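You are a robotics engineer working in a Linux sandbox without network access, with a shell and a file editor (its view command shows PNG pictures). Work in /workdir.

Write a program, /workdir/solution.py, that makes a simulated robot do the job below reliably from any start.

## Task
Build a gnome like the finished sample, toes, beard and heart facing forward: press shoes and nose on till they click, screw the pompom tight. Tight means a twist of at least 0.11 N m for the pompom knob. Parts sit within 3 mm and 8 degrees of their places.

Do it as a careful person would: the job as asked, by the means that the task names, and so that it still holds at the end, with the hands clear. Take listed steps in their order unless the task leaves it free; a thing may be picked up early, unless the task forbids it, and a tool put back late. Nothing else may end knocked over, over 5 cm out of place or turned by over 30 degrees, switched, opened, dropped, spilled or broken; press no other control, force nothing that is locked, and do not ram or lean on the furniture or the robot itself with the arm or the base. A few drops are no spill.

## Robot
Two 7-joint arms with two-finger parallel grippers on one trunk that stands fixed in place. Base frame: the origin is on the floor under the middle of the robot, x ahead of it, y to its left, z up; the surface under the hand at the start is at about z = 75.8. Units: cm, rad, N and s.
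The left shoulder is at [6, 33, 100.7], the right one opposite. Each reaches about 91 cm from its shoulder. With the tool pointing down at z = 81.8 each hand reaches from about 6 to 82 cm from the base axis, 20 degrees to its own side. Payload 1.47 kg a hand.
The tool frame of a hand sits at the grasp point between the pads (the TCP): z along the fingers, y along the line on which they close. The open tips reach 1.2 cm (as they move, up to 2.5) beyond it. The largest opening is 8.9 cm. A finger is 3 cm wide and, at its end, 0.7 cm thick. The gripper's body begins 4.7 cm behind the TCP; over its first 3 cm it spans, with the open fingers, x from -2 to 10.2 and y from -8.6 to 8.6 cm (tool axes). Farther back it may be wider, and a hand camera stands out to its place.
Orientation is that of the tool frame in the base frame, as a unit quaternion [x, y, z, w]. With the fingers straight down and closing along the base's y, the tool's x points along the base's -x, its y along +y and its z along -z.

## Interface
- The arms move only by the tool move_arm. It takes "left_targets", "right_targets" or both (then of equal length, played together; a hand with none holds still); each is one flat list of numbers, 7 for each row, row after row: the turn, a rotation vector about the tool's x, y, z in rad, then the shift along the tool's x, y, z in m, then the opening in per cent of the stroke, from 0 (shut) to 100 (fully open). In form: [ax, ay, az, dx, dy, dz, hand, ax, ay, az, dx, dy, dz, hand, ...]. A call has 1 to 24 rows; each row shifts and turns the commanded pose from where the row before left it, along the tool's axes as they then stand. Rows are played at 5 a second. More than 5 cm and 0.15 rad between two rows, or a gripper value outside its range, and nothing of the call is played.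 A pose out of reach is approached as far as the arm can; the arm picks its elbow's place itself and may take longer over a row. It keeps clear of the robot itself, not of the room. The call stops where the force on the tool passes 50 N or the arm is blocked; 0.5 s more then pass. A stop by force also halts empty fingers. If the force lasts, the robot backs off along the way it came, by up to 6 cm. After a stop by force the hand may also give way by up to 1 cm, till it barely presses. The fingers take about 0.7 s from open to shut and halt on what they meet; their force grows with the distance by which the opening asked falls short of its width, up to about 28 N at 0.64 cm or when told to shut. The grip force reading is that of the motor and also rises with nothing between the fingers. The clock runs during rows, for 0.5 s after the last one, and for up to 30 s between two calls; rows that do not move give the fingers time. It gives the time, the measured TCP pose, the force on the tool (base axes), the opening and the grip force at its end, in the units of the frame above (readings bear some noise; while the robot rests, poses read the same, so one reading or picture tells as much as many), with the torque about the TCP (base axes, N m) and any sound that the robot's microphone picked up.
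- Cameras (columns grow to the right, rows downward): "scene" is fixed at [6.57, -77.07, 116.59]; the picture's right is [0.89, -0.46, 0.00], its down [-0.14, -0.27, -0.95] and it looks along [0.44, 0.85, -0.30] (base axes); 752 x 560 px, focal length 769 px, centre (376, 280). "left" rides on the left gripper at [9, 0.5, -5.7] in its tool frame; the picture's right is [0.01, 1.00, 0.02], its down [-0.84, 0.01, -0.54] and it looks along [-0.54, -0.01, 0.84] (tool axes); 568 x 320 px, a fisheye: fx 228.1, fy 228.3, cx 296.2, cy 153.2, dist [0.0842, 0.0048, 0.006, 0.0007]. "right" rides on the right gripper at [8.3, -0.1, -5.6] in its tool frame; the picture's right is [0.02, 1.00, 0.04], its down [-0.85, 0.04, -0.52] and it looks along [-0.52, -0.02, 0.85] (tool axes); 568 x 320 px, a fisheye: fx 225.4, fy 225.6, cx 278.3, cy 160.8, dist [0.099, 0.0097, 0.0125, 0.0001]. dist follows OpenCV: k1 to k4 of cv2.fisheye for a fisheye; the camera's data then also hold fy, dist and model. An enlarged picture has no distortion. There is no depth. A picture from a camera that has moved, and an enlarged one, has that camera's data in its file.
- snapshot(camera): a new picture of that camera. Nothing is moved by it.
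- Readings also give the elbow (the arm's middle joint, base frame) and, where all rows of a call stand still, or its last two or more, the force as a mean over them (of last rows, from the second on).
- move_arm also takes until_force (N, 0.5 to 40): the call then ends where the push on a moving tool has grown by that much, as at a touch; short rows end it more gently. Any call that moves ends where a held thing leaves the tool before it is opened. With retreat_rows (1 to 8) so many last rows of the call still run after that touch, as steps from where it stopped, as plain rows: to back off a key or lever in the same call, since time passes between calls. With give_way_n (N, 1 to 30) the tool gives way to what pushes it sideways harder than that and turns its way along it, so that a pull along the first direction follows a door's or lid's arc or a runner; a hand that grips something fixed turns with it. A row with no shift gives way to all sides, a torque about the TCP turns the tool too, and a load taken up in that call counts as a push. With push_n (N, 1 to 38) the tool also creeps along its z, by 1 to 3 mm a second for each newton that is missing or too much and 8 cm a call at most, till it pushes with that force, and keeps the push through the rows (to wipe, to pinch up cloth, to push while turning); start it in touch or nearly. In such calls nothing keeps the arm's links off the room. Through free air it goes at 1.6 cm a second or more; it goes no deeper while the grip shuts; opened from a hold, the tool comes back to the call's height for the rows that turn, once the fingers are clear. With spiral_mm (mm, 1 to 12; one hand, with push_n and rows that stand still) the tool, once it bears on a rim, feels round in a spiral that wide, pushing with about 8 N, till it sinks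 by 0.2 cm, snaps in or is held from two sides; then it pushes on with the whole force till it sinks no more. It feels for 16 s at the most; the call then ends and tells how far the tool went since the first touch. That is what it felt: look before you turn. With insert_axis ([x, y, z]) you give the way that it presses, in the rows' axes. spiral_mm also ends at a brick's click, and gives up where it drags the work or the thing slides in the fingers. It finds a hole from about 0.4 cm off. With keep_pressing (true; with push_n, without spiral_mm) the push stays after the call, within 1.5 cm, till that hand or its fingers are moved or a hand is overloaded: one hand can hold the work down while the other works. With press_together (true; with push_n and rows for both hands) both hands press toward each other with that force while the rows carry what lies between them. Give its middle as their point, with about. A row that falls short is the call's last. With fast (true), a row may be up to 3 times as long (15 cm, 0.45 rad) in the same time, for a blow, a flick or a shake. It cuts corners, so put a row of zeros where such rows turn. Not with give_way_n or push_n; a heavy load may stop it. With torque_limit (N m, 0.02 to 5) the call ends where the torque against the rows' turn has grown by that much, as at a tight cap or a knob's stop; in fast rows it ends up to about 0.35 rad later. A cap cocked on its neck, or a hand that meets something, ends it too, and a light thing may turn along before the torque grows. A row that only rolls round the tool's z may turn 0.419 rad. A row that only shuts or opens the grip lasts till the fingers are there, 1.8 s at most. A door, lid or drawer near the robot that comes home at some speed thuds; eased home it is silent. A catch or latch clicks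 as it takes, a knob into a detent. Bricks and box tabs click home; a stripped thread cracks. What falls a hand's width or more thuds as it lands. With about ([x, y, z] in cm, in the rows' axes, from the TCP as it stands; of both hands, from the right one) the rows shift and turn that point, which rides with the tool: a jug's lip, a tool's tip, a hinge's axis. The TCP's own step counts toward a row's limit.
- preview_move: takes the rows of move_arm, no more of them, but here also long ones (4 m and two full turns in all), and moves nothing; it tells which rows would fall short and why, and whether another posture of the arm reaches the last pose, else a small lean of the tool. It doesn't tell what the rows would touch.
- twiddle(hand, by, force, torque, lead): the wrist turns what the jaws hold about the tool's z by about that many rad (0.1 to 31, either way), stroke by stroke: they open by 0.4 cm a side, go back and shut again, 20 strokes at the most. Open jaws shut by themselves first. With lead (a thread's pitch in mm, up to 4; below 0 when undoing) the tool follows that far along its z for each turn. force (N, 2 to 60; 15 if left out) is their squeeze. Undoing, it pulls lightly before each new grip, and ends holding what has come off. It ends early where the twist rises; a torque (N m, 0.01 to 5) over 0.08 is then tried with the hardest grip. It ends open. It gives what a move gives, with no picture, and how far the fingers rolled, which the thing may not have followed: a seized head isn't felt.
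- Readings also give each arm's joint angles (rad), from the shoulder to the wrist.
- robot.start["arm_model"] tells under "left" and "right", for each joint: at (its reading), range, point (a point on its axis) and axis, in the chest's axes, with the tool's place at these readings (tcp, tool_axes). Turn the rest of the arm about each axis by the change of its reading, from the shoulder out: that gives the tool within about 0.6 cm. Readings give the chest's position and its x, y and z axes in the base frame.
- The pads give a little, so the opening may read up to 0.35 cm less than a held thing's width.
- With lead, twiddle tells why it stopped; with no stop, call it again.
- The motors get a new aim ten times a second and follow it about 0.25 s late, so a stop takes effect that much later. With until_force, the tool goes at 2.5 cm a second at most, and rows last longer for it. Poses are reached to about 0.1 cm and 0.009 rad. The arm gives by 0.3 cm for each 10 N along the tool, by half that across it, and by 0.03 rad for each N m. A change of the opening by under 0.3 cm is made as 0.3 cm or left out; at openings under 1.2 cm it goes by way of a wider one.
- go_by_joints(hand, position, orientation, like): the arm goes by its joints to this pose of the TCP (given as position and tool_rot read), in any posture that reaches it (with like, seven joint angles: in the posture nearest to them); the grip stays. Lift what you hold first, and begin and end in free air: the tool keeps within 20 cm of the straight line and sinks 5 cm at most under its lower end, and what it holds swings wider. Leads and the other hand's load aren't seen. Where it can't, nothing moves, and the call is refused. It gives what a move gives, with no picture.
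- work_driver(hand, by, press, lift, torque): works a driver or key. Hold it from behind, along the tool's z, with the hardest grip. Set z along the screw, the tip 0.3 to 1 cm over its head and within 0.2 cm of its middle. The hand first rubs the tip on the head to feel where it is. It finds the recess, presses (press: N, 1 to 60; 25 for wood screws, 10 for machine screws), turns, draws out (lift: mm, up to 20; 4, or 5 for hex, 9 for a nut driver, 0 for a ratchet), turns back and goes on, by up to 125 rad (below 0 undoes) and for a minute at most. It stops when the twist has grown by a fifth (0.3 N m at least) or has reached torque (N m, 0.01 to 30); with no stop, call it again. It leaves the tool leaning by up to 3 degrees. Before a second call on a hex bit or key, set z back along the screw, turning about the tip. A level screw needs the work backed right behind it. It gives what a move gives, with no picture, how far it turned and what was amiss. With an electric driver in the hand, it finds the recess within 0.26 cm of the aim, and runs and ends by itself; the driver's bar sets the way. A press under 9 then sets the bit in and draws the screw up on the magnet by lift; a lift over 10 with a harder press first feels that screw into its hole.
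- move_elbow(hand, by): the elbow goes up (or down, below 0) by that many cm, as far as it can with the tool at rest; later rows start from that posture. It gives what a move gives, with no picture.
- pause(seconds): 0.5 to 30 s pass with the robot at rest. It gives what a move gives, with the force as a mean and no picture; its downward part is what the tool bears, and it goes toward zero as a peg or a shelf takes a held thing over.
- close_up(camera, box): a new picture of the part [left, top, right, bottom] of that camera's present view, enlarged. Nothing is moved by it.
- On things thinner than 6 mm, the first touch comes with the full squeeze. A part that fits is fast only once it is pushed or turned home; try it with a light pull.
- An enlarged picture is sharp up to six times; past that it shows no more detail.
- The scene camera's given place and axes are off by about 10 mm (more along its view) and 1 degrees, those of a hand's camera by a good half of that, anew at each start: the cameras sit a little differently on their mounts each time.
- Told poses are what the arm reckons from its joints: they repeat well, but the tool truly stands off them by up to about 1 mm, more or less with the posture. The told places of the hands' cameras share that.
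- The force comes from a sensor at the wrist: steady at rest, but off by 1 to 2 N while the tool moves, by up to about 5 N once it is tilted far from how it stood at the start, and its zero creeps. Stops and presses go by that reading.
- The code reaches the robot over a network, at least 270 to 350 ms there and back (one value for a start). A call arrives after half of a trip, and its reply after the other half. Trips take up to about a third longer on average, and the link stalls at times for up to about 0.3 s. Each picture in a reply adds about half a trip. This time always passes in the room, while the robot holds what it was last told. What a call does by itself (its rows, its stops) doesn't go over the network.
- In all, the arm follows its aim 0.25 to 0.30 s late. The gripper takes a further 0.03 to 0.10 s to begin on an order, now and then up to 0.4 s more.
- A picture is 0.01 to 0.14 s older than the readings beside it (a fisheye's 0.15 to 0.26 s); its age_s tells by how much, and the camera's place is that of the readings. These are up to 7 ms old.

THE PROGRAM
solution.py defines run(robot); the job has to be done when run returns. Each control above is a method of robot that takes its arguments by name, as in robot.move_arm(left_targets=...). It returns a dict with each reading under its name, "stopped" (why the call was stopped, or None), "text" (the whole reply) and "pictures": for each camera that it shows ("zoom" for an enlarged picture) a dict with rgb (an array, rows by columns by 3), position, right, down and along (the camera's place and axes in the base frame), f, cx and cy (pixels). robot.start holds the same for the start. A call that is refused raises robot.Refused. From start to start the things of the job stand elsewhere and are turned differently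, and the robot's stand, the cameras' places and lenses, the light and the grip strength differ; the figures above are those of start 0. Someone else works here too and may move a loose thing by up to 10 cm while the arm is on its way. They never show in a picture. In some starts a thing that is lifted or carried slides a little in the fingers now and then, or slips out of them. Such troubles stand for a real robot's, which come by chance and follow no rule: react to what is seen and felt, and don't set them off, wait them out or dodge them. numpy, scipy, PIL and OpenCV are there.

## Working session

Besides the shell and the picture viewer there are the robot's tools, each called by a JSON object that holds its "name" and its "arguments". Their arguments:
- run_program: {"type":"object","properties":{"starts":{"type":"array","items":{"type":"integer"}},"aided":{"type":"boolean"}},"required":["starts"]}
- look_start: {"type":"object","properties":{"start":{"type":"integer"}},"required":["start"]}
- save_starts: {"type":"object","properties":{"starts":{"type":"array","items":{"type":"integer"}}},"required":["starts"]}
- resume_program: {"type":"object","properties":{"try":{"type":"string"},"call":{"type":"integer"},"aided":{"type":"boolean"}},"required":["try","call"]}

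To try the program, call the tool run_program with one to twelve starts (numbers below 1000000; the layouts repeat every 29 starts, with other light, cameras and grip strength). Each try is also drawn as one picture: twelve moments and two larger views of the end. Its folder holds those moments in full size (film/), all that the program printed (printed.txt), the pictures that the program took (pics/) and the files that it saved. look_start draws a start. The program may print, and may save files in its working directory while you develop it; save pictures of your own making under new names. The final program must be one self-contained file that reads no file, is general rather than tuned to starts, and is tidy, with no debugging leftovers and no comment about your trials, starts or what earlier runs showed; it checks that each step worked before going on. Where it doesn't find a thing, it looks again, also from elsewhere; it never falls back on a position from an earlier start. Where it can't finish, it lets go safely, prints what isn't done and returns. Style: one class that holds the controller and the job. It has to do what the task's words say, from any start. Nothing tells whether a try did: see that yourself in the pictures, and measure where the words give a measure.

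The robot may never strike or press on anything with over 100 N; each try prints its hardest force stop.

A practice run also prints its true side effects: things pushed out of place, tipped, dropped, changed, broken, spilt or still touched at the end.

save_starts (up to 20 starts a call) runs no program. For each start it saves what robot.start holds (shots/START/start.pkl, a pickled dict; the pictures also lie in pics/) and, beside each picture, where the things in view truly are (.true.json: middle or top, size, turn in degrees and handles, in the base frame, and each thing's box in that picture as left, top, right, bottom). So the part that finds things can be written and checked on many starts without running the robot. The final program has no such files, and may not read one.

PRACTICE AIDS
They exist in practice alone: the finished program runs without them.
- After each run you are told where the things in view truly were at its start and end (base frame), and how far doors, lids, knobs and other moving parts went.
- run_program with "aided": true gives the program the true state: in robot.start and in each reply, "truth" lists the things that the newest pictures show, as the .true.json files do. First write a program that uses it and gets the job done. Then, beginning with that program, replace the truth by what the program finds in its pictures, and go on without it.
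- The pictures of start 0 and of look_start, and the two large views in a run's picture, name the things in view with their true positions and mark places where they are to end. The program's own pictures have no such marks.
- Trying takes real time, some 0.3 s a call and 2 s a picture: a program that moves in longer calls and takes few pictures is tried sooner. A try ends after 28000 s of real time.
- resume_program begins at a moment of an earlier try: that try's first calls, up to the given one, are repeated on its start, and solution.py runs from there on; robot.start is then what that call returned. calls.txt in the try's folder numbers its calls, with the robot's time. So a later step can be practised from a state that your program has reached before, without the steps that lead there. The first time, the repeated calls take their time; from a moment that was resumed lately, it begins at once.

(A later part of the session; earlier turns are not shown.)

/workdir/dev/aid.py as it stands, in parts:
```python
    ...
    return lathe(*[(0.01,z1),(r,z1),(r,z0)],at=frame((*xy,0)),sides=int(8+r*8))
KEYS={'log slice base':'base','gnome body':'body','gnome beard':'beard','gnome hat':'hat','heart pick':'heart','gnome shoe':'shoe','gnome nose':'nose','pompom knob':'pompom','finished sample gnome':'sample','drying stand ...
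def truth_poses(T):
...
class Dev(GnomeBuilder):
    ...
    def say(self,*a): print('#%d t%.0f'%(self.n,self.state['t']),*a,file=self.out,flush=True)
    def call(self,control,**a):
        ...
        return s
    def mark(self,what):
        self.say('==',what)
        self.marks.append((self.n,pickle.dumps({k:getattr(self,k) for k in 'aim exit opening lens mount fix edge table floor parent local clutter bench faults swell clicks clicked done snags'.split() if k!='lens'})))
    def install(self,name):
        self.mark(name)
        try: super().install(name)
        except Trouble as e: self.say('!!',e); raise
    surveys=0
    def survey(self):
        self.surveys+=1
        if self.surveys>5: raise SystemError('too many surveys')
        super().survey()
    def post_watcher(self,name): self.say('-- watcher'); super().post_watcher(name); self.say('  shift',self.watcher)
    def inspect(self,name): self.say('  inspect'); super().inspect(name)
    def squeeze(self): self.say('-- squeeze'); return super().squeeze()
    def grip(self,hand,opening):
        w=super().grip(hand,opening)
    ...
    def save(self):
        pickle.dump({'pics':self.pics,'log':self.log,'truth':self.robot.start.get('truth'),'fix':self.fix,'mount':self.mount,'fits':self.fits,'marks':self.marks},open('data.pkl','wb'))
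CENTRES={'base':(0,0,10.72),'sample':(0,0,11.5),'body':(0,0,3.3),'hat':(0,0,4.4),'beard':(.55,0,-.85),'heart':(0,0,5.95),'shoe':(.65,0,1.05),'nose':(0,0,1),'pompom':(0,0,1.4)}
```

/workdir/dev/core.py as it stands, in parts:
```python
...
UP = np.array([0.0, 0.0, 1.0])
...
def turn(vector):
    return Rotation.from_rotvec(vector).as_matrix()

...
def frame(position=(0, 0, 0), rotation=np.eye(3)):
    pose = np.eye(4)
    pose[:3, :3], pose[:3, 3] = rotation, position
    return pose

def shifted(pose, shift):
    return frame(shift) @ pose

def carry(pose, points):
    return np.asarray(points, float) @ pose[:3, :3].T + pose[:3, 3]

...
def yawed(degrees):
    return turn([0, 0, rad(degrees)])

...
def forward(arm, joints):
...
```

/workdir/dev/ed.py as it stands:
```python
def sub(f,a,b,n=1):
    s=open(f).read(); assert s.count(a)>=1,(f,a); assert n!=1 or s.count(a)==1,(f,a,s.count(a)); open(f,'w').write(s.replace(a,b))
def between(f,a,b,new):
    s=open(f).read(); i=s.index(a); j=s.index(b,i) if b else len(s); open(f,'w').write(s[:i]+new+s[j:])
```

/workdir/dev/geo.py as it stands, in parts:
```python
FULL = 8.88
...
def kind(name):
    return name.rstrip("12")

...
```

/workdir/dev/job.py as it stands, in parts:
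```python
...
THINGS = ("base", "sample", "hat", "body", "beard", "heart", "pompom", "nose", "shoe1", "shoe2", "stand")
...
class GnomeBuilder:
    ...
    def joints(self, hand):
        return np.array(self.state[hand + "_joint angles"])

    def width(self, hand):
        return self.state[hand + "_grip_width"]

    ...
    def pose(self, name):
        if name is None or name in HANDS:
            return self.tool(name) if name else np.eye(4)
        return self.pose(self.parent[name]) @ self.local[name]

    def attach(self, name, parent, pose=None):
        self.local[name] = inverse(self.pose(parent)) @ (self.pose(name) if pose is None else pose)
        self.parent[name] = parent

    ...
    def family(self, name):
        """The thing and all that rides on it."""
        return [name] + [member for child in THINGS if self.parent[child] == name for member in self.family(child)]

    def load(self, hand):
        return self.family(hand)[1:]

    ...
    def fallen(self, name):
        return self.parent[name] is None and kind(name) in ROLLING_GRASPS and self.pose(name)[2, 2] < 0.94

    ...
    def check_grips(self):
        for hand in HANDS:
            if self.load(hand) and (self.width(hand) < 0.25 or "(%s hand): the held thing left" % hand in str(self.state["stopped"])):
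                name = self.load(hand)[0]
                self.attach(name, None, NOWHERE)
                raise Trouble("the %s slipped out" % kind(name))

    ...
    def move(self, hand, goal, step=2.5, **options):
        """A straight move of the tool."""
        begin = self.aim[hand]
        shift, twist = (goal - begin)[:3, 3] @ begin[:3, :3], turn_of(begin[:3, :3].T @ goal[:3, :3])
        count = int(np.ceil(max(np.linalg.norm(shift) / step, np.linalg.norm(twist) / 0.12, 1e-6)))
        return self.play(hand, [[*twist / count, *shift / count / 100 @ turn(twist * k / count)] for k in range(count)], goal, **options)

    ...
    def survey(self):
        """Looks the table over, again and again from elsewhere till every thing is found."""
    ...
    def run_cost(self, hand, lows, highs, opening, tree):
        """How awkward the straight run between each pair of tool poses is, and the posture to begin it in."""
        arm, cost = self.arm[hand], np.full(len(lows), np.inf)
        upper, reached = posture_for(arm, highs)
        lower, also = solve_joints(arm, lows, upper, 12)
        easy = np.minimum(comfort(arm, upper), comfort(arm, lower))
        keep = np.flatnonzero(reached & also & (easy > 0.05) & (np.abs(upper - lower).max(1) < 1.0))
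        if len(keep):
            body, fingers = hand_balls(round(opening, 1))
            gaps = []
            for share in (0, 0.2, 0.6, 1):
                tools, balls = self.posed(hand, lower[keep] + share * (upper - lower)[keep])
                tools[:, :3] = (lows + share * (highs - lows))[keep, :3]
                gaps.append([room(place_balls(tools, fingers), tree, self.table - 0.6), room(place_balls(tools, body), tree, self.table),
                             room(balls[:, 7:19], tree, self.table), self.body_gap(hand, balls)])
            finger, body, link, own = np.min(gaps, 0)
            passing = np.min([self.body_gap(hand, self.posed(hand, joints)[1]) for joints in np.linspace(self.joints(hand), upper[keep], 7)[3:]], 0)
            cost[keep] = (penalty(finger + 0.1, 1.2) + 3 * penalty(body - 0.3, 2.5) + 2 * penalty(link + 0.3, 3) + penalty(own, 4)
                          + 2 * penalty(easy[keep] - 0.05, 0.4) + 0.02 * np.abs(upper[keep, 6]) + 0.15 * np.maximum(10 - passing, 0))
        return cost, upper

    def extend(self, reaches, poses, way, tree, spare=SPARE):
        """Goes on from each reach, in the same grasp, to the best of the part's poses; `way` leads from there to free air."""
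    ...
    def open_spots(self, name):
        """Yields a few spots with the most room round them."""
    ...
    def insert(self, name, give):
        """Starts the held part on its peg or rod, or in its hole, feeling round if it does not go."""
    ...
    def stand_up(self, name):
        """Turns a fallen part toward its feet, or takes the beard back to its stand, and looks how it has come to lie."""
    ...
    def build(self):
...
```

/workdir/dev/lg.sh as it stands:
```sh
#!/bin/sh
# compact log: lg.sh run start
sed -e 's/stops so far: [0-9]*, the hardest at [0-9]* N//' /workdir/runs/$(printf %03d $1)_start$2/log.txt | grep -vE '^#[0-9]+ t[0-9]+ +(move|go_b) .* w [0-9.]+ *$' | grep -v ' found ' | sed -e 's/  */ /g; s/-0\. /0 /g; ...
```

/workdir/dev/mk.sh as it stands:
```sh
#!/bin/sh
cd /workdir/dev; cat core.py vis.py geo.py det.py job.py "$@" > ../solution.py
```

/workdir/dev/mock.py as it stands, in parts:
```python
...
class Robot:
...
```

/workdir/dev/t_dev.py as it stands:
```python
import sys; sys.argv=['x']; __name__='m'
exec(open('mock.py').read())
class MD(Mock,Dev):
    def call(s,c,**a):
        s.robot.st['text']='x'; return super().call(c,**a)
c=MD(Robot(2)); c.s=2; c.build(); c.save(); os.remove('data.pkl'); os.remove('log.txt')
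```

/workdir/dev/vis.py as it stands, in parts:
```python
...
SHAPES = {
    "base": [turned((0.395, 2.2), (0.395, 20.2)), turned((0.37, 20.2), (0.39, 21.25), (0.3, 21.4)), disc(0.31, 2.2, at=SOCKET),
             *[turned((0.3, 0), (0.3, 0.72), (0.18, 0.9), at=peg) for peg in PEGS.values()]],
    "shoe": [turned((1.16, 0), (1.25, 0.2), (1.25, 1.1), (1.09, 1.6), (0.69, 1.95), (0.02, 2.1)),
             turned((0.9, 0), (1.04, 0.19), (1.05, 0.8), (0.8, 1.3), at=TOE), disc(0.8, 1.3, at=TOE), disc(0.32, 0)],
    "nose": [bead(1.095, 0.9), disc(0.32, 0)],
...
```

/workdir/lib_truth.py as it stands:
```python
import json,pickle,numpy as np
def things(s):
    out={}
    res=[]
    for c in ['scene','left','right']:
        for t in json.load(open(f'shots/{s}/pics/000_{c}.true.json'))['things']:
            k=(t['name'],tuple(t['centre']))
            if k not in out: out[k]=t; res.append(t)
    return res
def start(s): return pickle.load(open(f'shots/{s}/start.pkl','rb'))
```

```bash
cd /workdir/dev; export OMP_NUM_THREADS=1; python - <<'E'
from ed import *
sub('job.py',"""0.15 * np.maximum(10 - passing, 0))
        return cost, upper""","""0.15 * np.maximum(10 - passing, 0))
        for snag in self.snags[hand]:
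            cost += 3 * np.exp(-8 * np.minimum(*(((joints - snag) ** 2).sum(1) for joints in (lower, upper))))
        return cost, upper""")
E
cat > t_right.py <<'E'
import sys; args=sys.argv[1:]; sys.argv=['x']; __name__='m'
exec(open('mock.py').read())
BAL={"shoe":(0.5,0,.85),"beard":(.6,0,.8),"nose":(0,0,.9),"pompom":(0,0,1.3),"body":(0,0,3.3),"hat":(0,0,3.1)}
class M(Mock):
    def examine(c,name,point):
        p=c.pose(name); k=kind(name); low=carry(p,SKINS[k])[:,2].min()-c.table
        c.o+=' t%.0f d%.1f'%(np.degrees(np.arccos(min(p[2,2],1))),low)
        planes=ConvexHull(np.vstack([q.points for q in SHAPES[k]])-BAL[k]).equations; down=-p[2,:3]
        for _ in range(3): f=planes[(down@(planes[:,:3]/-planes[:,3:]).T).argmax()]; down=f[:3]
        R=Rotation.align_vectors([-UP],[p[:3,:3]@down])[0].as_matrix()@p[:3,:3]
        c.attach(name,None,frame(np.r_[carry(p,BAL[k])[:2],c.table-f[3]]-R@BAL[k],R))
        hand="left" if point[1]>0 else "right"
        return True
s=int(args[0])
for name in args[1:]:
  for i,rest in enumerate(LYING[kind(name)]):
    for yaw in (20,130,250):
        c=M(Robot(s)); c.s=s; c.survey(); t=time.time(); spot=list(c.open_spots(name))[yaw//100]
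        c.attach(name,None,frame(spot,yawed(yaw))@rest)
        if not c.fallen(name): break
        try:
            for k in range(5):
                if c.fallen(name): c.stand_up(name)
        except Trouble as e: c.o+=' <%s>'%e
        print(name,i,(-rest[2,:3]).round(2),spot[:2],c.o,'%.0fs'%(time.time()-t),flush=True)
E
python -c "
exec(open('ld.py').read())
for k,v in LYING.items(): print(k,[(-p[2,:3]).round(2).tolist() for p in v])"
(timeout 500 python t_right.py 0 shoe1 body hat > /tmp/m1.txt 2>&1 &) ; timeout 500 python t_right.py 0 beard > /tmp/m2.txt 2>&1; sleep 20; cat /tmp/m1.txt /tmp/m2.txt
```

```text
shoe [[0.0, -0.0, -1.0], [0.37, -0.03, 0.93], [0.13, 0.99, -0.0], [0.13, -0.99, -0.0], [0.19, 0.93, 0.3], [0.19, -0.93, 0.3], [0.28, 0.6, 0.75], [0.28, -0.6, 0.75], [0.36, 0.25, 0.9], [0.36, -0.25, 0.9]]
beard [[-0.6, -0.05, -0.8], [0.0, -0.0, 1.0], [0.73, -0.61, 0.31], [0.73, 0.61, 0.31], [-0.53, 0.37, -0.77], [-0.56, -0.26, -0.78], [1.0, -0.0, -0.03], [-0.49, -0.45, -0.75], [-0.26, 0.96, -0.0], [-0.26, -0.96, -0.0], [-0.57, 0.82, -0.0], [-1.0, -0.09, -0.0], [-0.57, -0.82, -0.0], [0.25, 0.93, 0.27], [0.25, -0.93, 0.27], [0.55, 0.78, 0.31], [0.55, -0.78, 0.31]]
nose [[-0.0, -0.0, -1.0], [0.0, -0.0, 1.0], [0.64, 0.06, -0.76], [0.88, -0.08, -0.47], [0.99, 0.09, 0.09], [0.96, -0.08, 0.27], [0.89, 0.08, 0.45], [0.66, 0.06, 0.75], [0.5, -0.04, 0.86], [0.33, 0.03, 0.94]]
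pompom [[-0.0, -0.0, -1.0], [0.0, -0.0, 1.0], [0.73, -0.06, -0.69], [0.85, 0.07, -0.53], [0.98, -0.09, -0.16], [0.97, 0.08, 0.23], [0.68, -0.06, 0.73], [0.52, 0.05, 0.85], [0.34, -0.03, 0.94]]
body [[-0.0, -0.0, -1.0], [-0.0, -0.0, 1.0], [1.0, -0.09, -0.0]]
hat [[-0.0, -0.0, -1.0], [-0.0, 0.0, 1.0], [0.96, 0.08, 0.26]]
heart [[1.0, -0.0, -0.0]]
shoe1 1 [ 0.37 -0.03  0.93] [ 61. -28.]  [ sho:r8.7>9.3] t84 d1.0 [ sho:r1.0>1.6] t0 d0.8 12s
shoe1 1 [ 0.37 -0.03  0.93] [39. -6.]  [ sho:l8.5>9.8] t104 d0.5 [ sho:l4.1'>4.1] t20 d1.2 17s
shoe1 1 [ 0.37 -0.03  0.93] [ 55. -20.]  [ sho:r8.3>9.0] t84 d1.0 [ sho:r0.9>1.6] t0 d0.8 19s
shoe1 2 [ 0.13  0.99 -0.  ] [ 61. -28.]  [ sho:r1.1>1.7] t12 d0.6 6s
shoe1 2 [ 0.13  0.99 -0.  ] [39. -6.]  [ sho:l1.1>1.2] t0 d0.6 15s
shoe1 2 [ 0.13  0.99 -0.  ] [ 55. -20.]  [ sho:r1.8>2.5] t12 d0.6 8s
shoe1 3 [ 0.13 -0.99 -0.  ] [ 61. -28.]  [ sho:r0.9>1.5] t0 d0.8 6s
shoe1 3 [ 0.13 -0.99 -0.  ] [39. -6.]  [ sho:l1.1>1.3] t0 d0.6 14s
shoe1 3 [ 0.13 -0.99 -0.  ] [ 55. -20.]  [ sho:r1.0>1.6] t0 d0.8 7s
shoe1 4 [0.19 0.93 0.3 ] [ 61. -28.]  [ sho:r1.9>3.2] t20 d0.7 5s
shoe1 4 [0.19 0.93 0.3 ] [39. -6.]  [ sho:l2.1>2.1] t20 d0.5 14s
shoe1 4 [0.19 0.93 0.3 ] [ 55. -20.]  [ sho:r4.5>4.6] t20 d1.1 9s
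shoe1 5 [ 0.19 -0.93  0.3 ] [ 61. -28.]  [ sho:r2.9>3.0] t20 d1.2 6s
shoe1 5 [ 0.19 -0.93  0.3 ] [39. -6.]  [ sho:l2.1>2.1] t20 d0.6 14s
shoe1 5 [ 0.19 -0.93  0.3 ] [ 55. -20.]  [ sho:r1.9>2.5] t12 d0.7 6s
shoe1 6 [0.28 0.6  0.75] [ 61. -28.]  [ sho:r5.6>6.9] t56 d0.4 [ sho:r1.0>1.6] t0 d0.8 12s
shoe1 6 [0.28 0.6  0.75] [39. -6.]  [ sho:r5.4>6.6] t44 d0.5 11s
shoe1 6 [0.28 0.6  0.75] [ 55. -20.]  [ sho:l6.6>7.9] t80 d0.4 [ sho:l0.9>1.6] t0 d0.8 27s
shoe1 7 [ 0.28 -0.6   0.75] [ 61. -28.]  [ sho:r5.3>6.6] t44 d0.5 6s
shoe1 7 [ 0.28 -0.6   0.75] [39. -6.]  [ sho:l5.4>6.5] t44 d0.6 12s
shoe1 7 [ 0.28 -0.6   0.75] [ 55. -20.]  [ sho:r5.4>6.7] t44 d0.5 7s
shoe1 8 [0.36 0.25 0.9 ] [ 61. -28.]  [ sho:r7.5>8.1] t72 d1.0 [ sho:r1.0>1.6] t0 d0.8 13s
shoe1 8 [0.36 0.25 0.9 ] [39. -6.]  [ sho:r7.3'>8.6] t80 d0.4 [ sho:r1.1>1.3] t0 d0.6 20s
shoe1 8 [0.36 0.25 0.9 ] [ 55. -20.]  [ sho:l8.2>9.0] t104 d0.0 [ sho:l2.1>2.7] t12 d0.6 26s
shoe1 9 [ 0.36 -0.25  0.9 ] [ 61. -28.]  [ sho:r7.5>8.1] t72 d1.0 [ sho:r0.9>1.6] t0 d0.8 16s
shoe1 9 [ 0.36 -0.25  0.9 ] [39. -6.]  [ sho:l7.9>8.5] t72 d1.0 [ sho:r0.9>1.6] t0 d0.8 22s
shoe1 9 [ 0.36 -0.25  0.9 ] [ 55. -20.]  [ sho:r6.9>7.9] t68 d0.5 [ sho:l1.7>2.9] t20 d0.0 13s
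body 1 [-0. -0.  1.] [ 51. -26.]  [ bod:r6.1>6.6] t72 d-0.0 [ bod:r0.5'>0.5] t0 d0.0 34s
body 1 [-0. -0.  1.] [39. -6.]  [ bod:r6.1>6.6] t72 d0.0 [ bod:r0.7'>0.7] t0 d0.0 38s
body 1 [-0. -0.  1.] [ 59. -18.]  [ bod:r6.1>6.6] t72 d0.0 [ bod:r0.7'>0.7] t0 d0.0 31s
body 2 [ 1.   -0.09 -0.  ] [ 51. -26.]  [ bod:r0.0>0.0] t0 d0.0 22s
beard 0 [-0.6  -0.05 -0.8 ] [39. -6.]  [ bea:r0.0>-0.4] 15s
beard 0 [-0.6  -0.05 -0.8 ] [ 55. -20.]  [ bea:r0.0>-0.4] 14s
beard 0 [-0.6  -0.05 -0.8 ] [47. 10.]  [ bea:l0.0'>-0.4] 16s
beard 1 [ 0. -0.  1.] [39. -6.]  [ bea:r5.2>6.5] t92 d0.0 [ bea:r0.0>-0.4] 20s
beard 1 [ 0. -0.  1.] [ 55. -20.]  [ bea:r5.7>6.5] t88 d0.0 [ bea:r0.1>0.9] 26s
beard 1 [ 0. -0.  1.] [47. 10.]  [ bea:r5.4>6.6] t100 d0.0 [ bea:r0.0>-0.4] 29s
beard 2 [ 0.73 -0.61  0.31] [39. -6.]  [ bea:l1.6'>2.6] 5s
beard 2 [ 0.73 -0.61  0.31] [ 55. -20.]  [ bea:l0.0>-0.2] 8s
beard 2 [ 0.73 -0.61  0.31] [47. 10.]  [ bea:l0.1'>-0.4] 8s
beard 3 [0.73 0.61 0.31] [39. -6.]  [ bea:l0.0>0.1] 7s
beard 3 [0.73 0.61 0.31] [ 55. -20.]  [ bea:l0.1>-0.3] 8s
beard 3 [0.73 0.61 0.31] [47. 10.]  [ bea:l0.0'>-0.4] 7s
beard 4 [-0.53  0.37 -0.77] [39. -6.]  [ bea:l0.0'>-0.4] 14s
beard 4 [-0.53  0.37 -0.77] [ 55. -20.]  [ bea:l0.0>-0.4] 13s
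beard 4 [-0.53  0.37 -0.77] [47. 10.]  [ bea:l0.0>-0.4] 17s
beard 5 [-0.56 -0.26 -0.78] [39. -6.]  [ bea:r0.0>-0.4] 17s
beard 5 [-0.56 -0.26 -0.78] [ 55. -20.]  [ bea:l0.0>-0.4] 15s
beard 5 [-0.56 -0.26 -0.78] [47. 10.]  [ bea:l0.0>-0.4] 18s
beard 6 [ 1.   -0.   -0.03] [39. -6.]  [ bea:l0.0>-0.1] 10s
beard 6 [ 1.   -0.   -0.03] [ 55. -20.]  [ bea:l0.0>-0.4] 10s
beard 6 [ 1.   -0.   -0.03] [47. 10.]  [ bea:l0.0>-0.4] 13s
beard 7 [-0.49 -0.45 -0.75] [39. -6.]  [ bea:r0.0>-0.4] 17s
beard 7 [-0.49 -0.45 -0.75] [ 55. -20.]  [ bea:r0.0>-0.4] 16s
beard 7 [-0.49 -0.45 -0.75] [47. 10.]  [ bea:r0.0>-0.4] 16s
beard 8 [-0.26  0.96 -0.  ] [39. -6.]  [ bea:l0.9'>0.9] 7s
beard 8 [-0.26  0.96 -0.  ] [ 55. -20.]  [ bea:r0.2'>1.0] 7s
beard 8 [-0.26  0.96 -0.  ] [47. 10.]  [ bea:l0.5>0.6] 6s
beard 9 [-0.26 -0.96 -0.  ] [39. -6.]  [ bea:r0.3>-0.1] 6s
beard 9 [-0.26 -0.96 -0.  ] [ 55. -20.]  [ bea:r3.2>2.7] 8s
beard 9 [-0.26 -0.96 -0.  ] [47. 10.]  [ bea:l0.5'>0.7] 5s
beard 10 [-0.57  0.82 -0.  ] [39. -6.]  [ bea:l0.3>0.7] 8s
beard 10 [-0.57  0.82 -0.  ] [ 55. -20.]  [ bea:l0.1'>-0.3] 10s
beard 10 [-0.57  0.82 -0.  ] [47. 10.]  [ bea:l0.3>-0.0] 8s
beard 11 [-1.   -0.09 -0.  ] [39. -6.]  [ bea:r0.1>-0.1] 12s
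beard 11 [-1.   -0.09 -0.  ] [ 55. -20.]  [ bea:r0.0>-0.4] 13s
beard 11 [-1.   -0.09 -0.  ] [47. 10.]  [ bea:r0.0>-0.4] 14s
beard 12 [-0.57 -0.82 -0.  ] [39. -6.]  [ bea:r0.0'>-0.4] 8s
beard 12 [-0.57 -0.82 -0.  ] [ 55. -20.]  [ bea:l0.3>-0.1] 10s
beard 12 [-0.57 -0.82 -0.  ] [47. 10.]  [ bea:r0.0'>-0.4] 8s
beard 13 [0.25 0.93 0.27] [39. -6.]  [ bea:l0.3>-0.1] 5s
beard 13 [0.25 0.93 0.27] [ 55. -20.]  [ bea:r10.9>11.0] t84 d0.0 [ bea:l0.0>-0.4] 16s
beard 13 [0.25 0.93 0.27] [47. 10.]  [ bea:l2.6'>3.9] 4s
```

```bash
cd /workdir/dev; export OMP_NUM_THREADS=1; python - <<'E'
import sys,os; sys.path.insert(0,'/workdir'); os.chdir('/workdir')
from lib_truth import things
L={s:[t['centre'][:2] for t in things(s) if t['name']=='log slice base'][0] for s in range(29)}
import numpy as np
A=np.array(list(L.values())); D=np.linalg.norm(A[:,None]-A,axis=2)+99*np.eye(29); print(D.min())
open('dev/drop.py','w').write('BASES=%r\n'%L+'''
class Drop(Dev):
    """opens the fingers on the way, as a slip would"""
    most=9
    def __init__(self,robot):
        super().__init__(robot); b=truth_poses(robot.start['truth'])['base'][:2,3]
        self.drops=dict(DROPS.get(min(BASES,key=lambda s:np.linalg.norm(b-BASES[s])),{})); self.rng=np.random.default_rng(int(b[0]*100))
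    def slip(self,hand,when):
        for name in self.load(hand)[:1]:
            key=name+'+'*('nose' in self.load(hand)[1:])
            if self.drops.get(key)==when:
                del self.drops[key]; self.say('-- DROP',key,when,self.pose(name)[:3,3])
                if when=='tilt': self.move(hand,shifted(self.aim[hand],8*UP)@frame(rotation=turn([.5,-.3,0])))
                w=min(100,100*(self.width(hand)+2)/FULL)
                self.call('move_arm',**{hand+'_targets':[0,0,0,0,0,0,w]*2+[0,0,0,0,0,0,0]*2}); self.check_grips()
    def travel(self,hand,goal,posture=None):
        self.slip(hand,'lift'); self.slip(hand,'tilt'); super().travel(hand,goal,posture); self.slip(hand,'end')
    def hop(self,hand,pose,joints):
        if self.load(hand) and self.drops.get(self.load(hand)[0]+'+'*('nose' in self.load(hand)[1:]))=='mid':
            q=(self.joints(hand)+joints)/2; super().hop(hand,forward(self.arm[hand],q)[0][0],q); self.slip(hand,'mid')
        super().hop(hand,pose,joints)
def run(robot):
    c=Drop(robot)
    try: c.build()
    except SystemError as e: print(e)
    finally: c.say('end'); c.save()
''')
os.chdir('dev')
from ed import *
sub('aid.py',"    surveys=0\n","    surveys=0; most=5\n")
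sub('aid.py',"self.surveys>5","self.surveys>self.most")
sub('aid.py',"    def inspect(self,name)","""    def examine(self,name,point):
        k=len(self.pics); ok=super().examine(name,point); p=self.pose(name)
        T=[(t['centre'],t.get('tilt')) for t in self.truth or [] if KEYS.get(t['name'])==kind(name) and 'size' in t]
        self.fits.append(dict(name=name,idx=list(range(k,len(self.pics))),before=frame(point),fit=(p,0,0,0),poses={n:self.pose(n) for n in THINGS},family=self.family(name)))
        self.say('-- examine%d'%(len(self.fits)-1),name,point.round(1),ok,carry(p,CENTRES[kind(name)]).round(1),'tilt %.0f'%np.degrees(np.arccos(np.clip(p[2,2],-1,1))),'true',T); return ok
    def inspect(self,name)""")
E
cat > drops.py <<'E'
DROPS={21:{'shoe1':'tilt','hat':'tilt','pompom':'mid'},22:{'body':'tilt','beard':'lift','nose':'mid'}}
E
python t_dev.py; ./mk.sh aid.py drops.py drop.py
```

```text
1.562049935181333
the gnome is built
```

{"name": "run_program", "arguments": {"starts": [311,312], "aided": true}}

```text
start 311: the program ran to its end; ended at 5538 s after 2731 calls; force stops 0; side effects: gnome shoe on the floor; picture: runs/019_start311/film.png
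truly, at the start (base frame, cm): log slice base middle [43.8, -9.0, 86.6], turned 113.0 degrees; gnome body middle [27.5, -14.1, 79.2], turned -43.0 degrees; gnome beard middle [43.9, 21.7, 81.9], turned -66.0 degrees; gnome hat middle [45.2, -33.4, 80.3], turned -141.0 degrees; heart pick middle [39.6, 6.6, 76.5], turned -117.0 degrees; gnome shoe middle [38.5, -28.3, 77.0], turned -135.0 degrees; gnome shoe middle [33.2, -6.5, 77.0], turned 67.0 degrees; gnome nose middle [35.5, -23.5, 76.9], turned -31.0 degrees; pompom knob middle [29.4, 9.3, 77.3], turned 79.0 degrees; drying stand middle [45.0, 19.5, 80.0], turned -66.0 degrees; sample sign middle [30.2, 27.1, 77.9], turned -56.0 degrees; finished sample gnome middle [40.7, 35.2, 87.4], turned -79.0 degrees; loose rose head middle [58.2, -14.8, 78.1], turned -71.0 degrees; loose rose head middle [57.1, -24.2, 78.1], turned -92.0 degrees; small wooden heart middle [59.1, -3.9, 76.8], turned 23.0 degrees; hot glue stick middle [57.9, 4.3, 76.8], turned 139.0 degrees
truly, at the end (base frame, cm): log slice base middle [43.8, -9.0, 86.6], turned 113.0 degrees; gnome body middle [27.5, -14.1, 79.2], turned -43.0 degrees; gnome beard middle [43.9, 21.7, 81.9], turned -66.0 degrees; gnome hat middle [45.2, -33.4, 80.3], turned -141.0 degrees; heart pick middle [39.6, 6.6, 76.5], turned -117.0 degrees; gnome shoe middle [38.5, -28.3, 77.0], turned -135.0 degrees; gnome shoe middle [11.1, -52.4, 1.0], turned 79.0 degrees; gnome nose middle [35.5, -23.5, 76.9], turned -31.0 degrees; pompom knob middle [29.4, 9.3, 77.3], turned 79.0 degrees; finished sample gnome middle [40.7, 35.2, 87.4], turned -79.0 degrees; sample sign middle [30.2, 27.1, 77.9], turned -56.0 degrees; heat tool switch middle [41.9, 63.4, 81.4],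 slid to 0.0 (shut 0.0, open 1.3); craft heat tool middle [40.1, 60.9, 78.6], turned -126.0 degrees; spare floral wire middle [54.2, -47.9, 76.2]
truly, parts that move: heat tool switch slides from 0 (shut) to 13 (open) mm: 0 at the start, 0 to 0 on the way, 0 at the end
shoe1: the shoe slipped out
shoe1: cannot find: shoe1
shoe1: cannot find: shoe1
shoe1: cannot find: shoe1
shoe1: cannot find: shoe1
shoe1: cannot find: shoe1
shoe1: cannot find: shoe1
shoe1: cannot find: shoe1
not done: shoe1, shoe2, body, nose, beard, heart, hat, pompom

start 312: the program ran to its end; ended at 5332 s after 3175 calls; force stops 0; side effects: gnome body on the floor; picture: runs/019_start312/film.png
truly, at the start (base frame, cm): log slice base middle [62.7, -1.2, 87.3], turned -111.0 degrees; gnome body middle [46.9, -31.6, 79.9], turned 35.0 degrees; gnome beard middle [67.4, 25.8, 82.6], turned -95.0 degrees; gnome hat middle [65.4, -28.7, 81.0], turned 146.0 degrees; heart pick middle [60.4, 14.1, 77.2], turned -119.0 degrees; gnome shoe middle [57.9, -14.2, 77.7], turned 144.0 degrees; gnome shoe middle [56.2, -28.9, 77.7], turned 154.0 degrees; gnome nose middle [57.4, 31.2, 77.6], turned -6.0 degrees; pompom knob middle [52.8, 3.9, 78.0], turned 4.0 degrees; drying stand middle [67.3, 23.3, 80.7], turned -95.0 degrees; sample sign middle [58.8, 42.2, 78.6], turned -87.0 degrees; finished sample gnome middle [71.2, 41.6, 88.1], turned -85.0 degrees
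truly, at the end (base frame, cm): log slice base middle [62.3, -1.3, 87.3], turned -110.0 degrees; gnome body middle [-55.5, -29.4, 3.4], turned 97.0 degrees; gnome beard middle [67.4, 25.8, 82.6], turned -95.0 degrees; gnome hat middle [65.4, -28.7, 81.0], turned 146.0 degrees; heart pick middle [60.4, 14.1, 77.2], turned -119.0 degrees; gnome shoe middle [58.2, 2.4, 79.9], turned -106.0 degrees; gnome shoe middle [56.9, -1.4, 79.9], turned -107.0 degrees; gnome nose middle [57.4, 31.2, 77.6], turned -6.0 degrees; pompom knob middle [52.8, 3.9, 78.0], turned 4.0 degrees; sample sign middle [58.8, 42.2, 78.6], turned -87.0 degrees
truly, parts that move: heat tool switch slides from 0 (shut) to 13 (open) mm: -0 at the start, -0 to -0 on the way, -0 at the end
shoe2: missed the shoe
body: the body slipped out
body: cannot find: body
body: cannot find: body
body: cannot find: body
body: cannot find: body
body: cannot find: body
body: cannot find: body
body: cannot find: body
not done: body, nose, beard, heart, hat, pompom
```

```bash
cd /workdir/dev; ./lg.sh 19 312 | sed -n 1,75p; ./lg.sh 19 311 | sed -n 1,24p; ls -la ../runs/019_start311/data.pkl
```

```text
#43 t75 tour left edge 79 table 76.79
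#81 t137 tour right edge 71 table 76.62
#81 t137 == shoe1
#89 t178 fit0 shoe1 None [55.86 -29.5 76.59] 64.0 d [0 0.01 0.03] [0 0 0.7] sup 0.98 len 28 err [-0.1 0 -0.1] 0
#93 t185 grip r [56.03 -29.05 79.57] F [-0.3, -0.1, 0.9] tw -0.02 w 2.48 G 28.1 tilt 14
#94 t185 fit1 shoe1 right [55.8 -29.48 76.61] 63.1 d [-0.01 0.06 0.02] [0 -0.1 -0.9] sup 1.00 len 10 err [-0.1 0 0] 0
#99 t195 fit2 shoe1 right [57.82 -1.63 84.86] 159.9 d [-0.01 0.02 -0.06] [0.3 -0.4 0.5] sup 0.88 len 10 err [0 -0.1 -0.1] 1
#104 t202 fit3 base None [62.83 -1.28 76.62] 159.1 d [-0.01 0.07 -0.01] [0 0 -0.5] sup 0.71 len 36 err [0.1 -0.1 0] 0
#108 t206 fit4 shoe1 right [57.82 -1.46 80.56] 158.1 d [-0.02 -0.02 0.08] [-0.4 0.4 -1.1] sup 0.91 len 18 err [0 -0.1 -0.1] -1
#108 t206 fit5 base None [62.83 -1.28 76.62] 159.1 d [0 0 0.] [0 0 0.] sup 0.00 len 0 err [0.1 -0.1 0] 0
#115 t214 feed 0.20:-0 0.38:0 0.60:1 0.83:-0 1.01:0 h 0.19
#116 t214 fit6 shoe1 right [57.72 -1.54 78.97] 159.5 d [0 0.01 -0.04] [0.1 -0.1 0.3] sup 0.89 len 10 err [0 -0.1 -0.1] 0
#124 t223 feed 0.08:1 0.08:4 0.09:7 0.09:10 0.10:12 0.11:15 0.13:16 h 0.05
#132 t233 fit7 shoe1 base [57.72 -1.51 78.9] 158.9 d [0.09 0.04 0.08] [0 0 -0.2] sup 0.95 len 28 err [0 -0.1 0] -0
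#145 t249 move r [58.67 -1.8 83.34] F [-2.3, -3.3, 17.4] tw 0.10 w 1.44 heard: snap
#145 t249 feed 0.19:0 0.39:-1 0.57:0 0.59:2 0.64:5 0.66:7 0.69:9 0.71:12 0.71:13 0.75:15 0.83:17
#150 t259 inspect
#165 t284 fit8 base None [62.53 -1.31 76.6] 159.5 d [0.27 0.14 -0.02] [0 0 0.4] sup 0.90 len 80 err [0.1 -0.1 0] 0
#165 t284 fit9 shoe1 base [57.52 -1.56 78.81] 162.5 d [0.01 -0.01 0.01] [0 0 3.] sup 0.83 len 26 err [0 -0.1 0] -1
#165 t284 == shoe2
#174 t297 fit10 shoe2 None [57.41 -14.7 76.56] 53.4 d [-0.05 0.02 0.07] [0 0 0.4] sup 0.97 len 28 err [-0.1 0 -0.1] -1
#179 t306 !! missed the shoe
#218 t368 tour left edge 79 table 76.62
#252 t420 tour right edge 71 table 76.62
#252 t420 fit11 base None [62.76 -1.26 76.62] 159.3 d [-0.2 -0.13 0.01] [0 0.1 -0.2] sup 0.74 len 170 err [0.3 -0.1 0] 0
#252 t420 fit12 sample None [71.5 42.03 76.71] -174.9 d [-0.03 0.02 0] [0.2 0.1 -0.1] sup 0.84 len 190 
#252 t420 fit13 hat None [65.33 -28.7 76.63] 0.0 d [0 0.01 0.01] [0 0 -0.] sup 0.99 len 183 err [-0.1 0 0]
#252 t420 fit14 body None [46.85 -31.55 76.63] -0.0 d [-0.03 0.01 0.02] [0 0.2 0] sup 0.88 len 173 err [0 0.1 0]
#252 t420 fit15 beard None [68.2 25.8 83.48] 175.6 d [0 0 0.02] [0 0 -0.] sup 0.75 len 194 err [0.2 0 0] 1
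#252 t420 fit16 heart None [65.71 11.24 77.15] -153.1 d [0.12 0.02 0.06] [-0.1 -0.2 0.3] sup 0.93 len 145 err [0.1 0 0] 56
#252 t420 fit17 pompom None [52.89 3.89 76.55] -0.0 d [-0.02 0 -0.02] [0 0 0.] sup 0.91 len 47 err [0.1 0 0]
#252 t420 fit18 nose None [57.62 31.2 76.63] -0.0 d [0.01 -0.01 -0.05] [0 0 -0.] sup 1.00 len 31 err [0.2 0 0]
#252 t420 fit19 shoe2 None [57.18 -14.73 76.57] 53.6 d [-0.16 0.17 0] [0 0 0.2] sup 0.00 len 71 err [-10.2 -1.4 -0.1] 7
#276 t463 -- examine20 shoe2 [67.8 -12.8 77.8] True [67.7 -12.7 77.6] tilt 1 true [([67.8, -12.8, 77.7], 0), ([56.9, -1.3, 79.9], 0)]
#276 t463 == shoe2
#285 t496 fit21 shoe2 None [67.28 -13.19 76.66] 46.6 d [0.01 0.03 0.09] [0 0 -0.1] sup 0.99 len 28 err [-0.1 0.1 0] -0
#292 t508 grip r [67.75 -12.85 79.64] F [0.0, 0.3, 0.5] tw 0.01 w 2.44 G 28.1 tilt 14
#293 t508 fit22 shoe2 right [67.31 -13.21 76.64] 46.5 d [0.01 -0.03 -0.02] [-0.1 -0.1 -0.2] sup 0.98 len 10 err [0 0.1 0] -1
#298 t519 fit23 shoe2 right [59.16 2.24 84.74] 158.0 d [0 -0.02 0.01] [-0.5 -0.7 -1.2] sup 0.91 len 10 err [0 0 -0.] -1
#303 t525 fit24 base None [62.49 -1.28 76.67] 159.4 d [0.24 0.11 0.05] [0 -0.1 0.1] sup 0.75 len 62 err [0.1 -0.1 0.1] 0
#307 t529 fit25 shoe2 right [58.89 2.22 80.56] 160.2 d [0.01 0 -0.05] [0.2 0.3 0.8] sup 0.89 len 18 err [0 -0.1 0] -1
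#307 t529 fit26 base None [62.49 -1.28 76.67] 159.4 d [0 0 0.] [0 0 -0.] sup 0.00 len 0 err [0.1 -0.1 0.1] 0
#313 t536 feed 0.24:0 0.46:0 0.58:1 0.78:0 1.01:0 h 0.24
#314 t536 fit27 shoe2 right [58.9 2.23 79.13] 160.4 d [0 0.02 0.02] [0.4 0 1.] sup 0.89 len 10 err [0 0 -0.] 0
#322 t546 feed 0.19:0 0.20:3 0.20:7 0.21:8 0.22:11 0.23:13 0.24:14 h 0.04
#330 t556 fit28 shoe2 base [58.92 2.16 78.92] 159.0 d [-0.04 0.04 0.05] [0 0 -0.4] sup 0.98 len 28 err [0 -0.1 0] 0
#342 t570 move r [59.59 1.95 83.39] F [-2.8, -2.4, 15.5] tw 0.08 w 1.36 heard: snap
#342 t570 feed 0.22:0 0.48:0 0.65:0 0.69:2 0.72:5 0.74:7 0.75:8 0.76:11 0.80:13 0.86:15
#347 t580 inspect
#361 t606 fit29 base None [62.69 -1.33 76.68] 160.3 d [-0.2 -0.02 0.02] [0 0.1 0.9] sup 0.89 len 92 err [0.4 0 0.1] 0
#361 t606 fit30 shoe1 base [57.68 -1.66 78.87] 163.3 d [0 0 -0.] [0 0 0.] sup 0.88 len 26 err [0.1 -0.1 0] 0
#361 t606 fit31 shoe2 base [59.03 2.12 78.87] 163.7 d [0 -0.01 0] [0 0 3.5] sup 0.90 len 25 err [0.2 -0.1 0] -0
#361 t606 == body
#369 t618 fit32 body None [46.96 -31.55 76.66] 165.0 d [-0.11 -0.03 0.03] [0 -0.1 0] sup 0.91 len 56 err [0.1 0.1 0.1]
#374 t627 grip r [48.11 -31.81 81.34] F [2.3, 1.1, 1.3] tw -0.00 w 5.56 G 28.3 tilt 42
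#375 t627 fit33 body right [46.98 -31.44 76.64] 162.8 d [0.01 -0.11 -0.01] [-0.1 0 -2.2] sup 0.67 len 16 err [0.1 0 0]
#377 t632 fit34 base None [62.84 -1.23 76.67] 160.2 d [-0.11 -0.14 -0.02] [0 0 -0.] sup 0.89 len 28 err [0.5 0.1 0.1] 0
#378 t632 fit35 hat None [65.67 -28.65 76.78] -0.0 d [0.34 0.04 0.15] [0 0 -0.] sup 0.87 len 34 err [0.3 0 0.2]
#378 t632 -- DROP body tilt [47. -31.49 83.72]
#380 t637 move r [48.12 -31.83 96.42] F [3.6, 1.9, 1.0] tw 0.01 w 0.0 heard: thud, thud, thud
#380 t637 !! the body slipped out
#418 t698 tour left edge 79 table 76.62
#452 t750 tour right edge 71 table 76.62
#452 t750 fit36 base None [62.54 -1.26 76.5] 160.4 d [0.16 -0.02 -0.19] [0 0.2 0.1] sup 0.73 len 183 err [0.2 0 -0.1] 0
#452 t750 fit37 sample None [71.5 42.03 76.74] -174.9 d [0 0 0.03] [0 0.1 0] sup 0.86 len 209 
#452 t750 fit38 hat None [65.34 -28.71 76.64] -0.0 d [0 -0.02 0.01] [0 -0.1 0] sup 0.99 len 183 err [-0.1 0 0]
#452 t750 fit39 beard None [68.18 25.79 83.5] 175.4 d [0.02 0.01 0.02] [0 0 -0.2] sup 0.76 len 193 err [0.2 0 0] 0
#452 t750 fit40 heart None [65.69 11.25 77.15] -129.5 d [0 0 0.02] [0 0.1 0.3] sup 0.92 len 145 err [0.1 0.1 0] 79
#452 t750 fit41 pompom None [52.89 3.88 76.55] -0.0 d [0 0 -0.01] [0 0 -0.] sup 0.94 len 47 err [0.1 0 -0.1]
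#452 t750 fit42 nose None [57.61 31.2 76.67] -0.0 d [-0.01 -0.01 0.04] [0 0 -0.] sup 1.00 len 31 err [0.2 0 0.1]
#474 t788 -- examine43 body [99.8 -10 79.6] False [0 0 3.3] tilt 0 true [([-55.5, -29.4, 3.4], 90)]
#495 t826 -- examine44 body [72.6 -17.2 79.6] False [0 0 3.3] tilt 0 true [([-55.5, -29.4, 3.4], 90)]
#516 t864 -- examine45 body [83.8 41.2 79.6] False [0 0 3.3] tilt 0 true [([-55.5, -29.4, 3.4], 90)]
#551 t921 tour left edge 79 table 76.62
#583 t969 tour right edge 71 table 76.62
#1 t3 go_b l [36.96 31.31 111.58] F [-0.2, 0.0, 0.1] tw -0.00 w 8.87 head pan, tilt: [-0.178, 0.976]
#2 t6 go_b l [30.01 43.98 111.76] F [0.1, -0.1, 0.0] tw -0.00 w 8.87 head pan, tilt: [-0.178, 0.976]
#3 t9 go_b r [38.35 -30.12 111.88] F [0.1, -0.2, 0.3] tw 0.01 w 8.87 head pan, tilt: [-0.178, 0.976]
#4 t12 go_b r [30 -43.97 111.79] F [0.1, 0.1, 0.2] tw -0.00 w 8.87 head pan, tilt: [-0.178, 0.976]
#5 t13 move l [30.02 43.97 111.76] F [0.1, -0.1, -0.2] tw -0.00 w 8.87 head pan, tilt: [-0.178, 0.976]
#6 t17 go_b l [41.79 35.24 112.41] F [0.0, 0.0, 0.1] tw -0.00 w 8.87 head pan, tilt: [-0.178, 0.976]
#7 t20 go_b l [49.23 18.56 110.92] F [0.0, 0.1, -0.1] tw -0.01 w 8.87 head pan, tilt: [-0.178, 0.976]
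#8 t21 move l [49.21 18.6 110.93] F [-0.2, 0.2, -0.1] tw -0.01 w 8.87 head pan, tilt: [-0.178, 0.976]
#10 t25 go_b l [44.28 25.06 110.5] F [-0.1, -0.2, 0.1] tw -0.00 w 8.87 head pan, tilt: [-0.178, 0.976]
#11 t29 go_b l [38.48 29.91 109.29] F [-0.1, 0.0, 0.0] tw 0.00 w 8.87 head pan, tilt: [-0.178, 0.976]
#12 t30 move l [38.5 29.9 109.3] F [-0.1, -0.4, 0.1] tw 0.00 w 8.87 head pan, tilt: [-0.178, 0.976]
#14 t37 go_b l [38.05 18.03 111.37] F [-0.1, 0.1, 0.0] tw -0.01 w 8.87 head pan, tilt: [-0.178, 0.976]
#15 t38 move l [38.06 18.03 111.36] F [-0.1, 0.1, -0.2] tw -0.01 w 8.87 head pan, tilt: [-0.178, 0.976]
#17 t40 go_b l [38.11 7.71 106.88] F [-0.3, 0.3, 0.1] tw 0.00 w 8.87 head pan, tilt: [-0.178, 0.976]
#18 t42 move l [38.1 7.71 106.89] F [-0.2, 0.2, -0.2] tw 0.01 w 8.87 head pan, tilt: [-0.178, 0.976]
#20 t44 go_b l [36.01 11.38 105.54] F [-0.2, 0.0, -0.1] tw 0.00 w 8.87 head pan, tilt: [-0.178, 0.976]
#21 t46 go_b l [34.61 12.87 105.75] F [-0.1, -0.1, -0.1] tw -0.01 w 8.87 head pan, tilt: [-0.178, 0.976]
#22 t47 move l [34.63 12.92 105.74] F [-0.2, -0.4, -0.3] tw -0.01 w 8.87 head pan, tilt: [-0.178, 0.976]
#24 t49 go_b l [43.82 11.93 107.95] F [-0.1, -0.2, -0.2] tw -0.00 w 8.87 head pan, tilt: [-0.178, 0.976]
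#25 t51 go_b l [54.69 12.19 106.44] F [-0.4, -0.2, -0.1] tw -0.01 w 8.87 head pan, tilt: [-0.178, 0.976]
#26 t52 move l [54.68 12.21 106.45] F [-0.3, -0.1, -0.2] tw -0.01 w 8.87 head pan, tilt: [-0.178, 0.976]
#28 t54 go_b l [55.45 29.46 106.84] F [-0.3, -0.2, 0.0] tw -0.01 w 8.87 head pan, tilt: [-0.178, 0.976]
#29 t55 move l [55.42 29.49 106.88] F [-0.1, -0.3, 0.0] tw -0.00 w 8.87 head pan, tilt: [-0.178, 0.976]
#31 t58 go_b l [43.44 33.89 108.95] F [0.2, 0.0, -0.2] tw -0.00 w 8.87 head pan, tilt: [-0.178, 0.976]
-rw-r--r-- 1 agent agent 47006644 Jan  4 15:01 ../runs/019_start311/data.pkl
```

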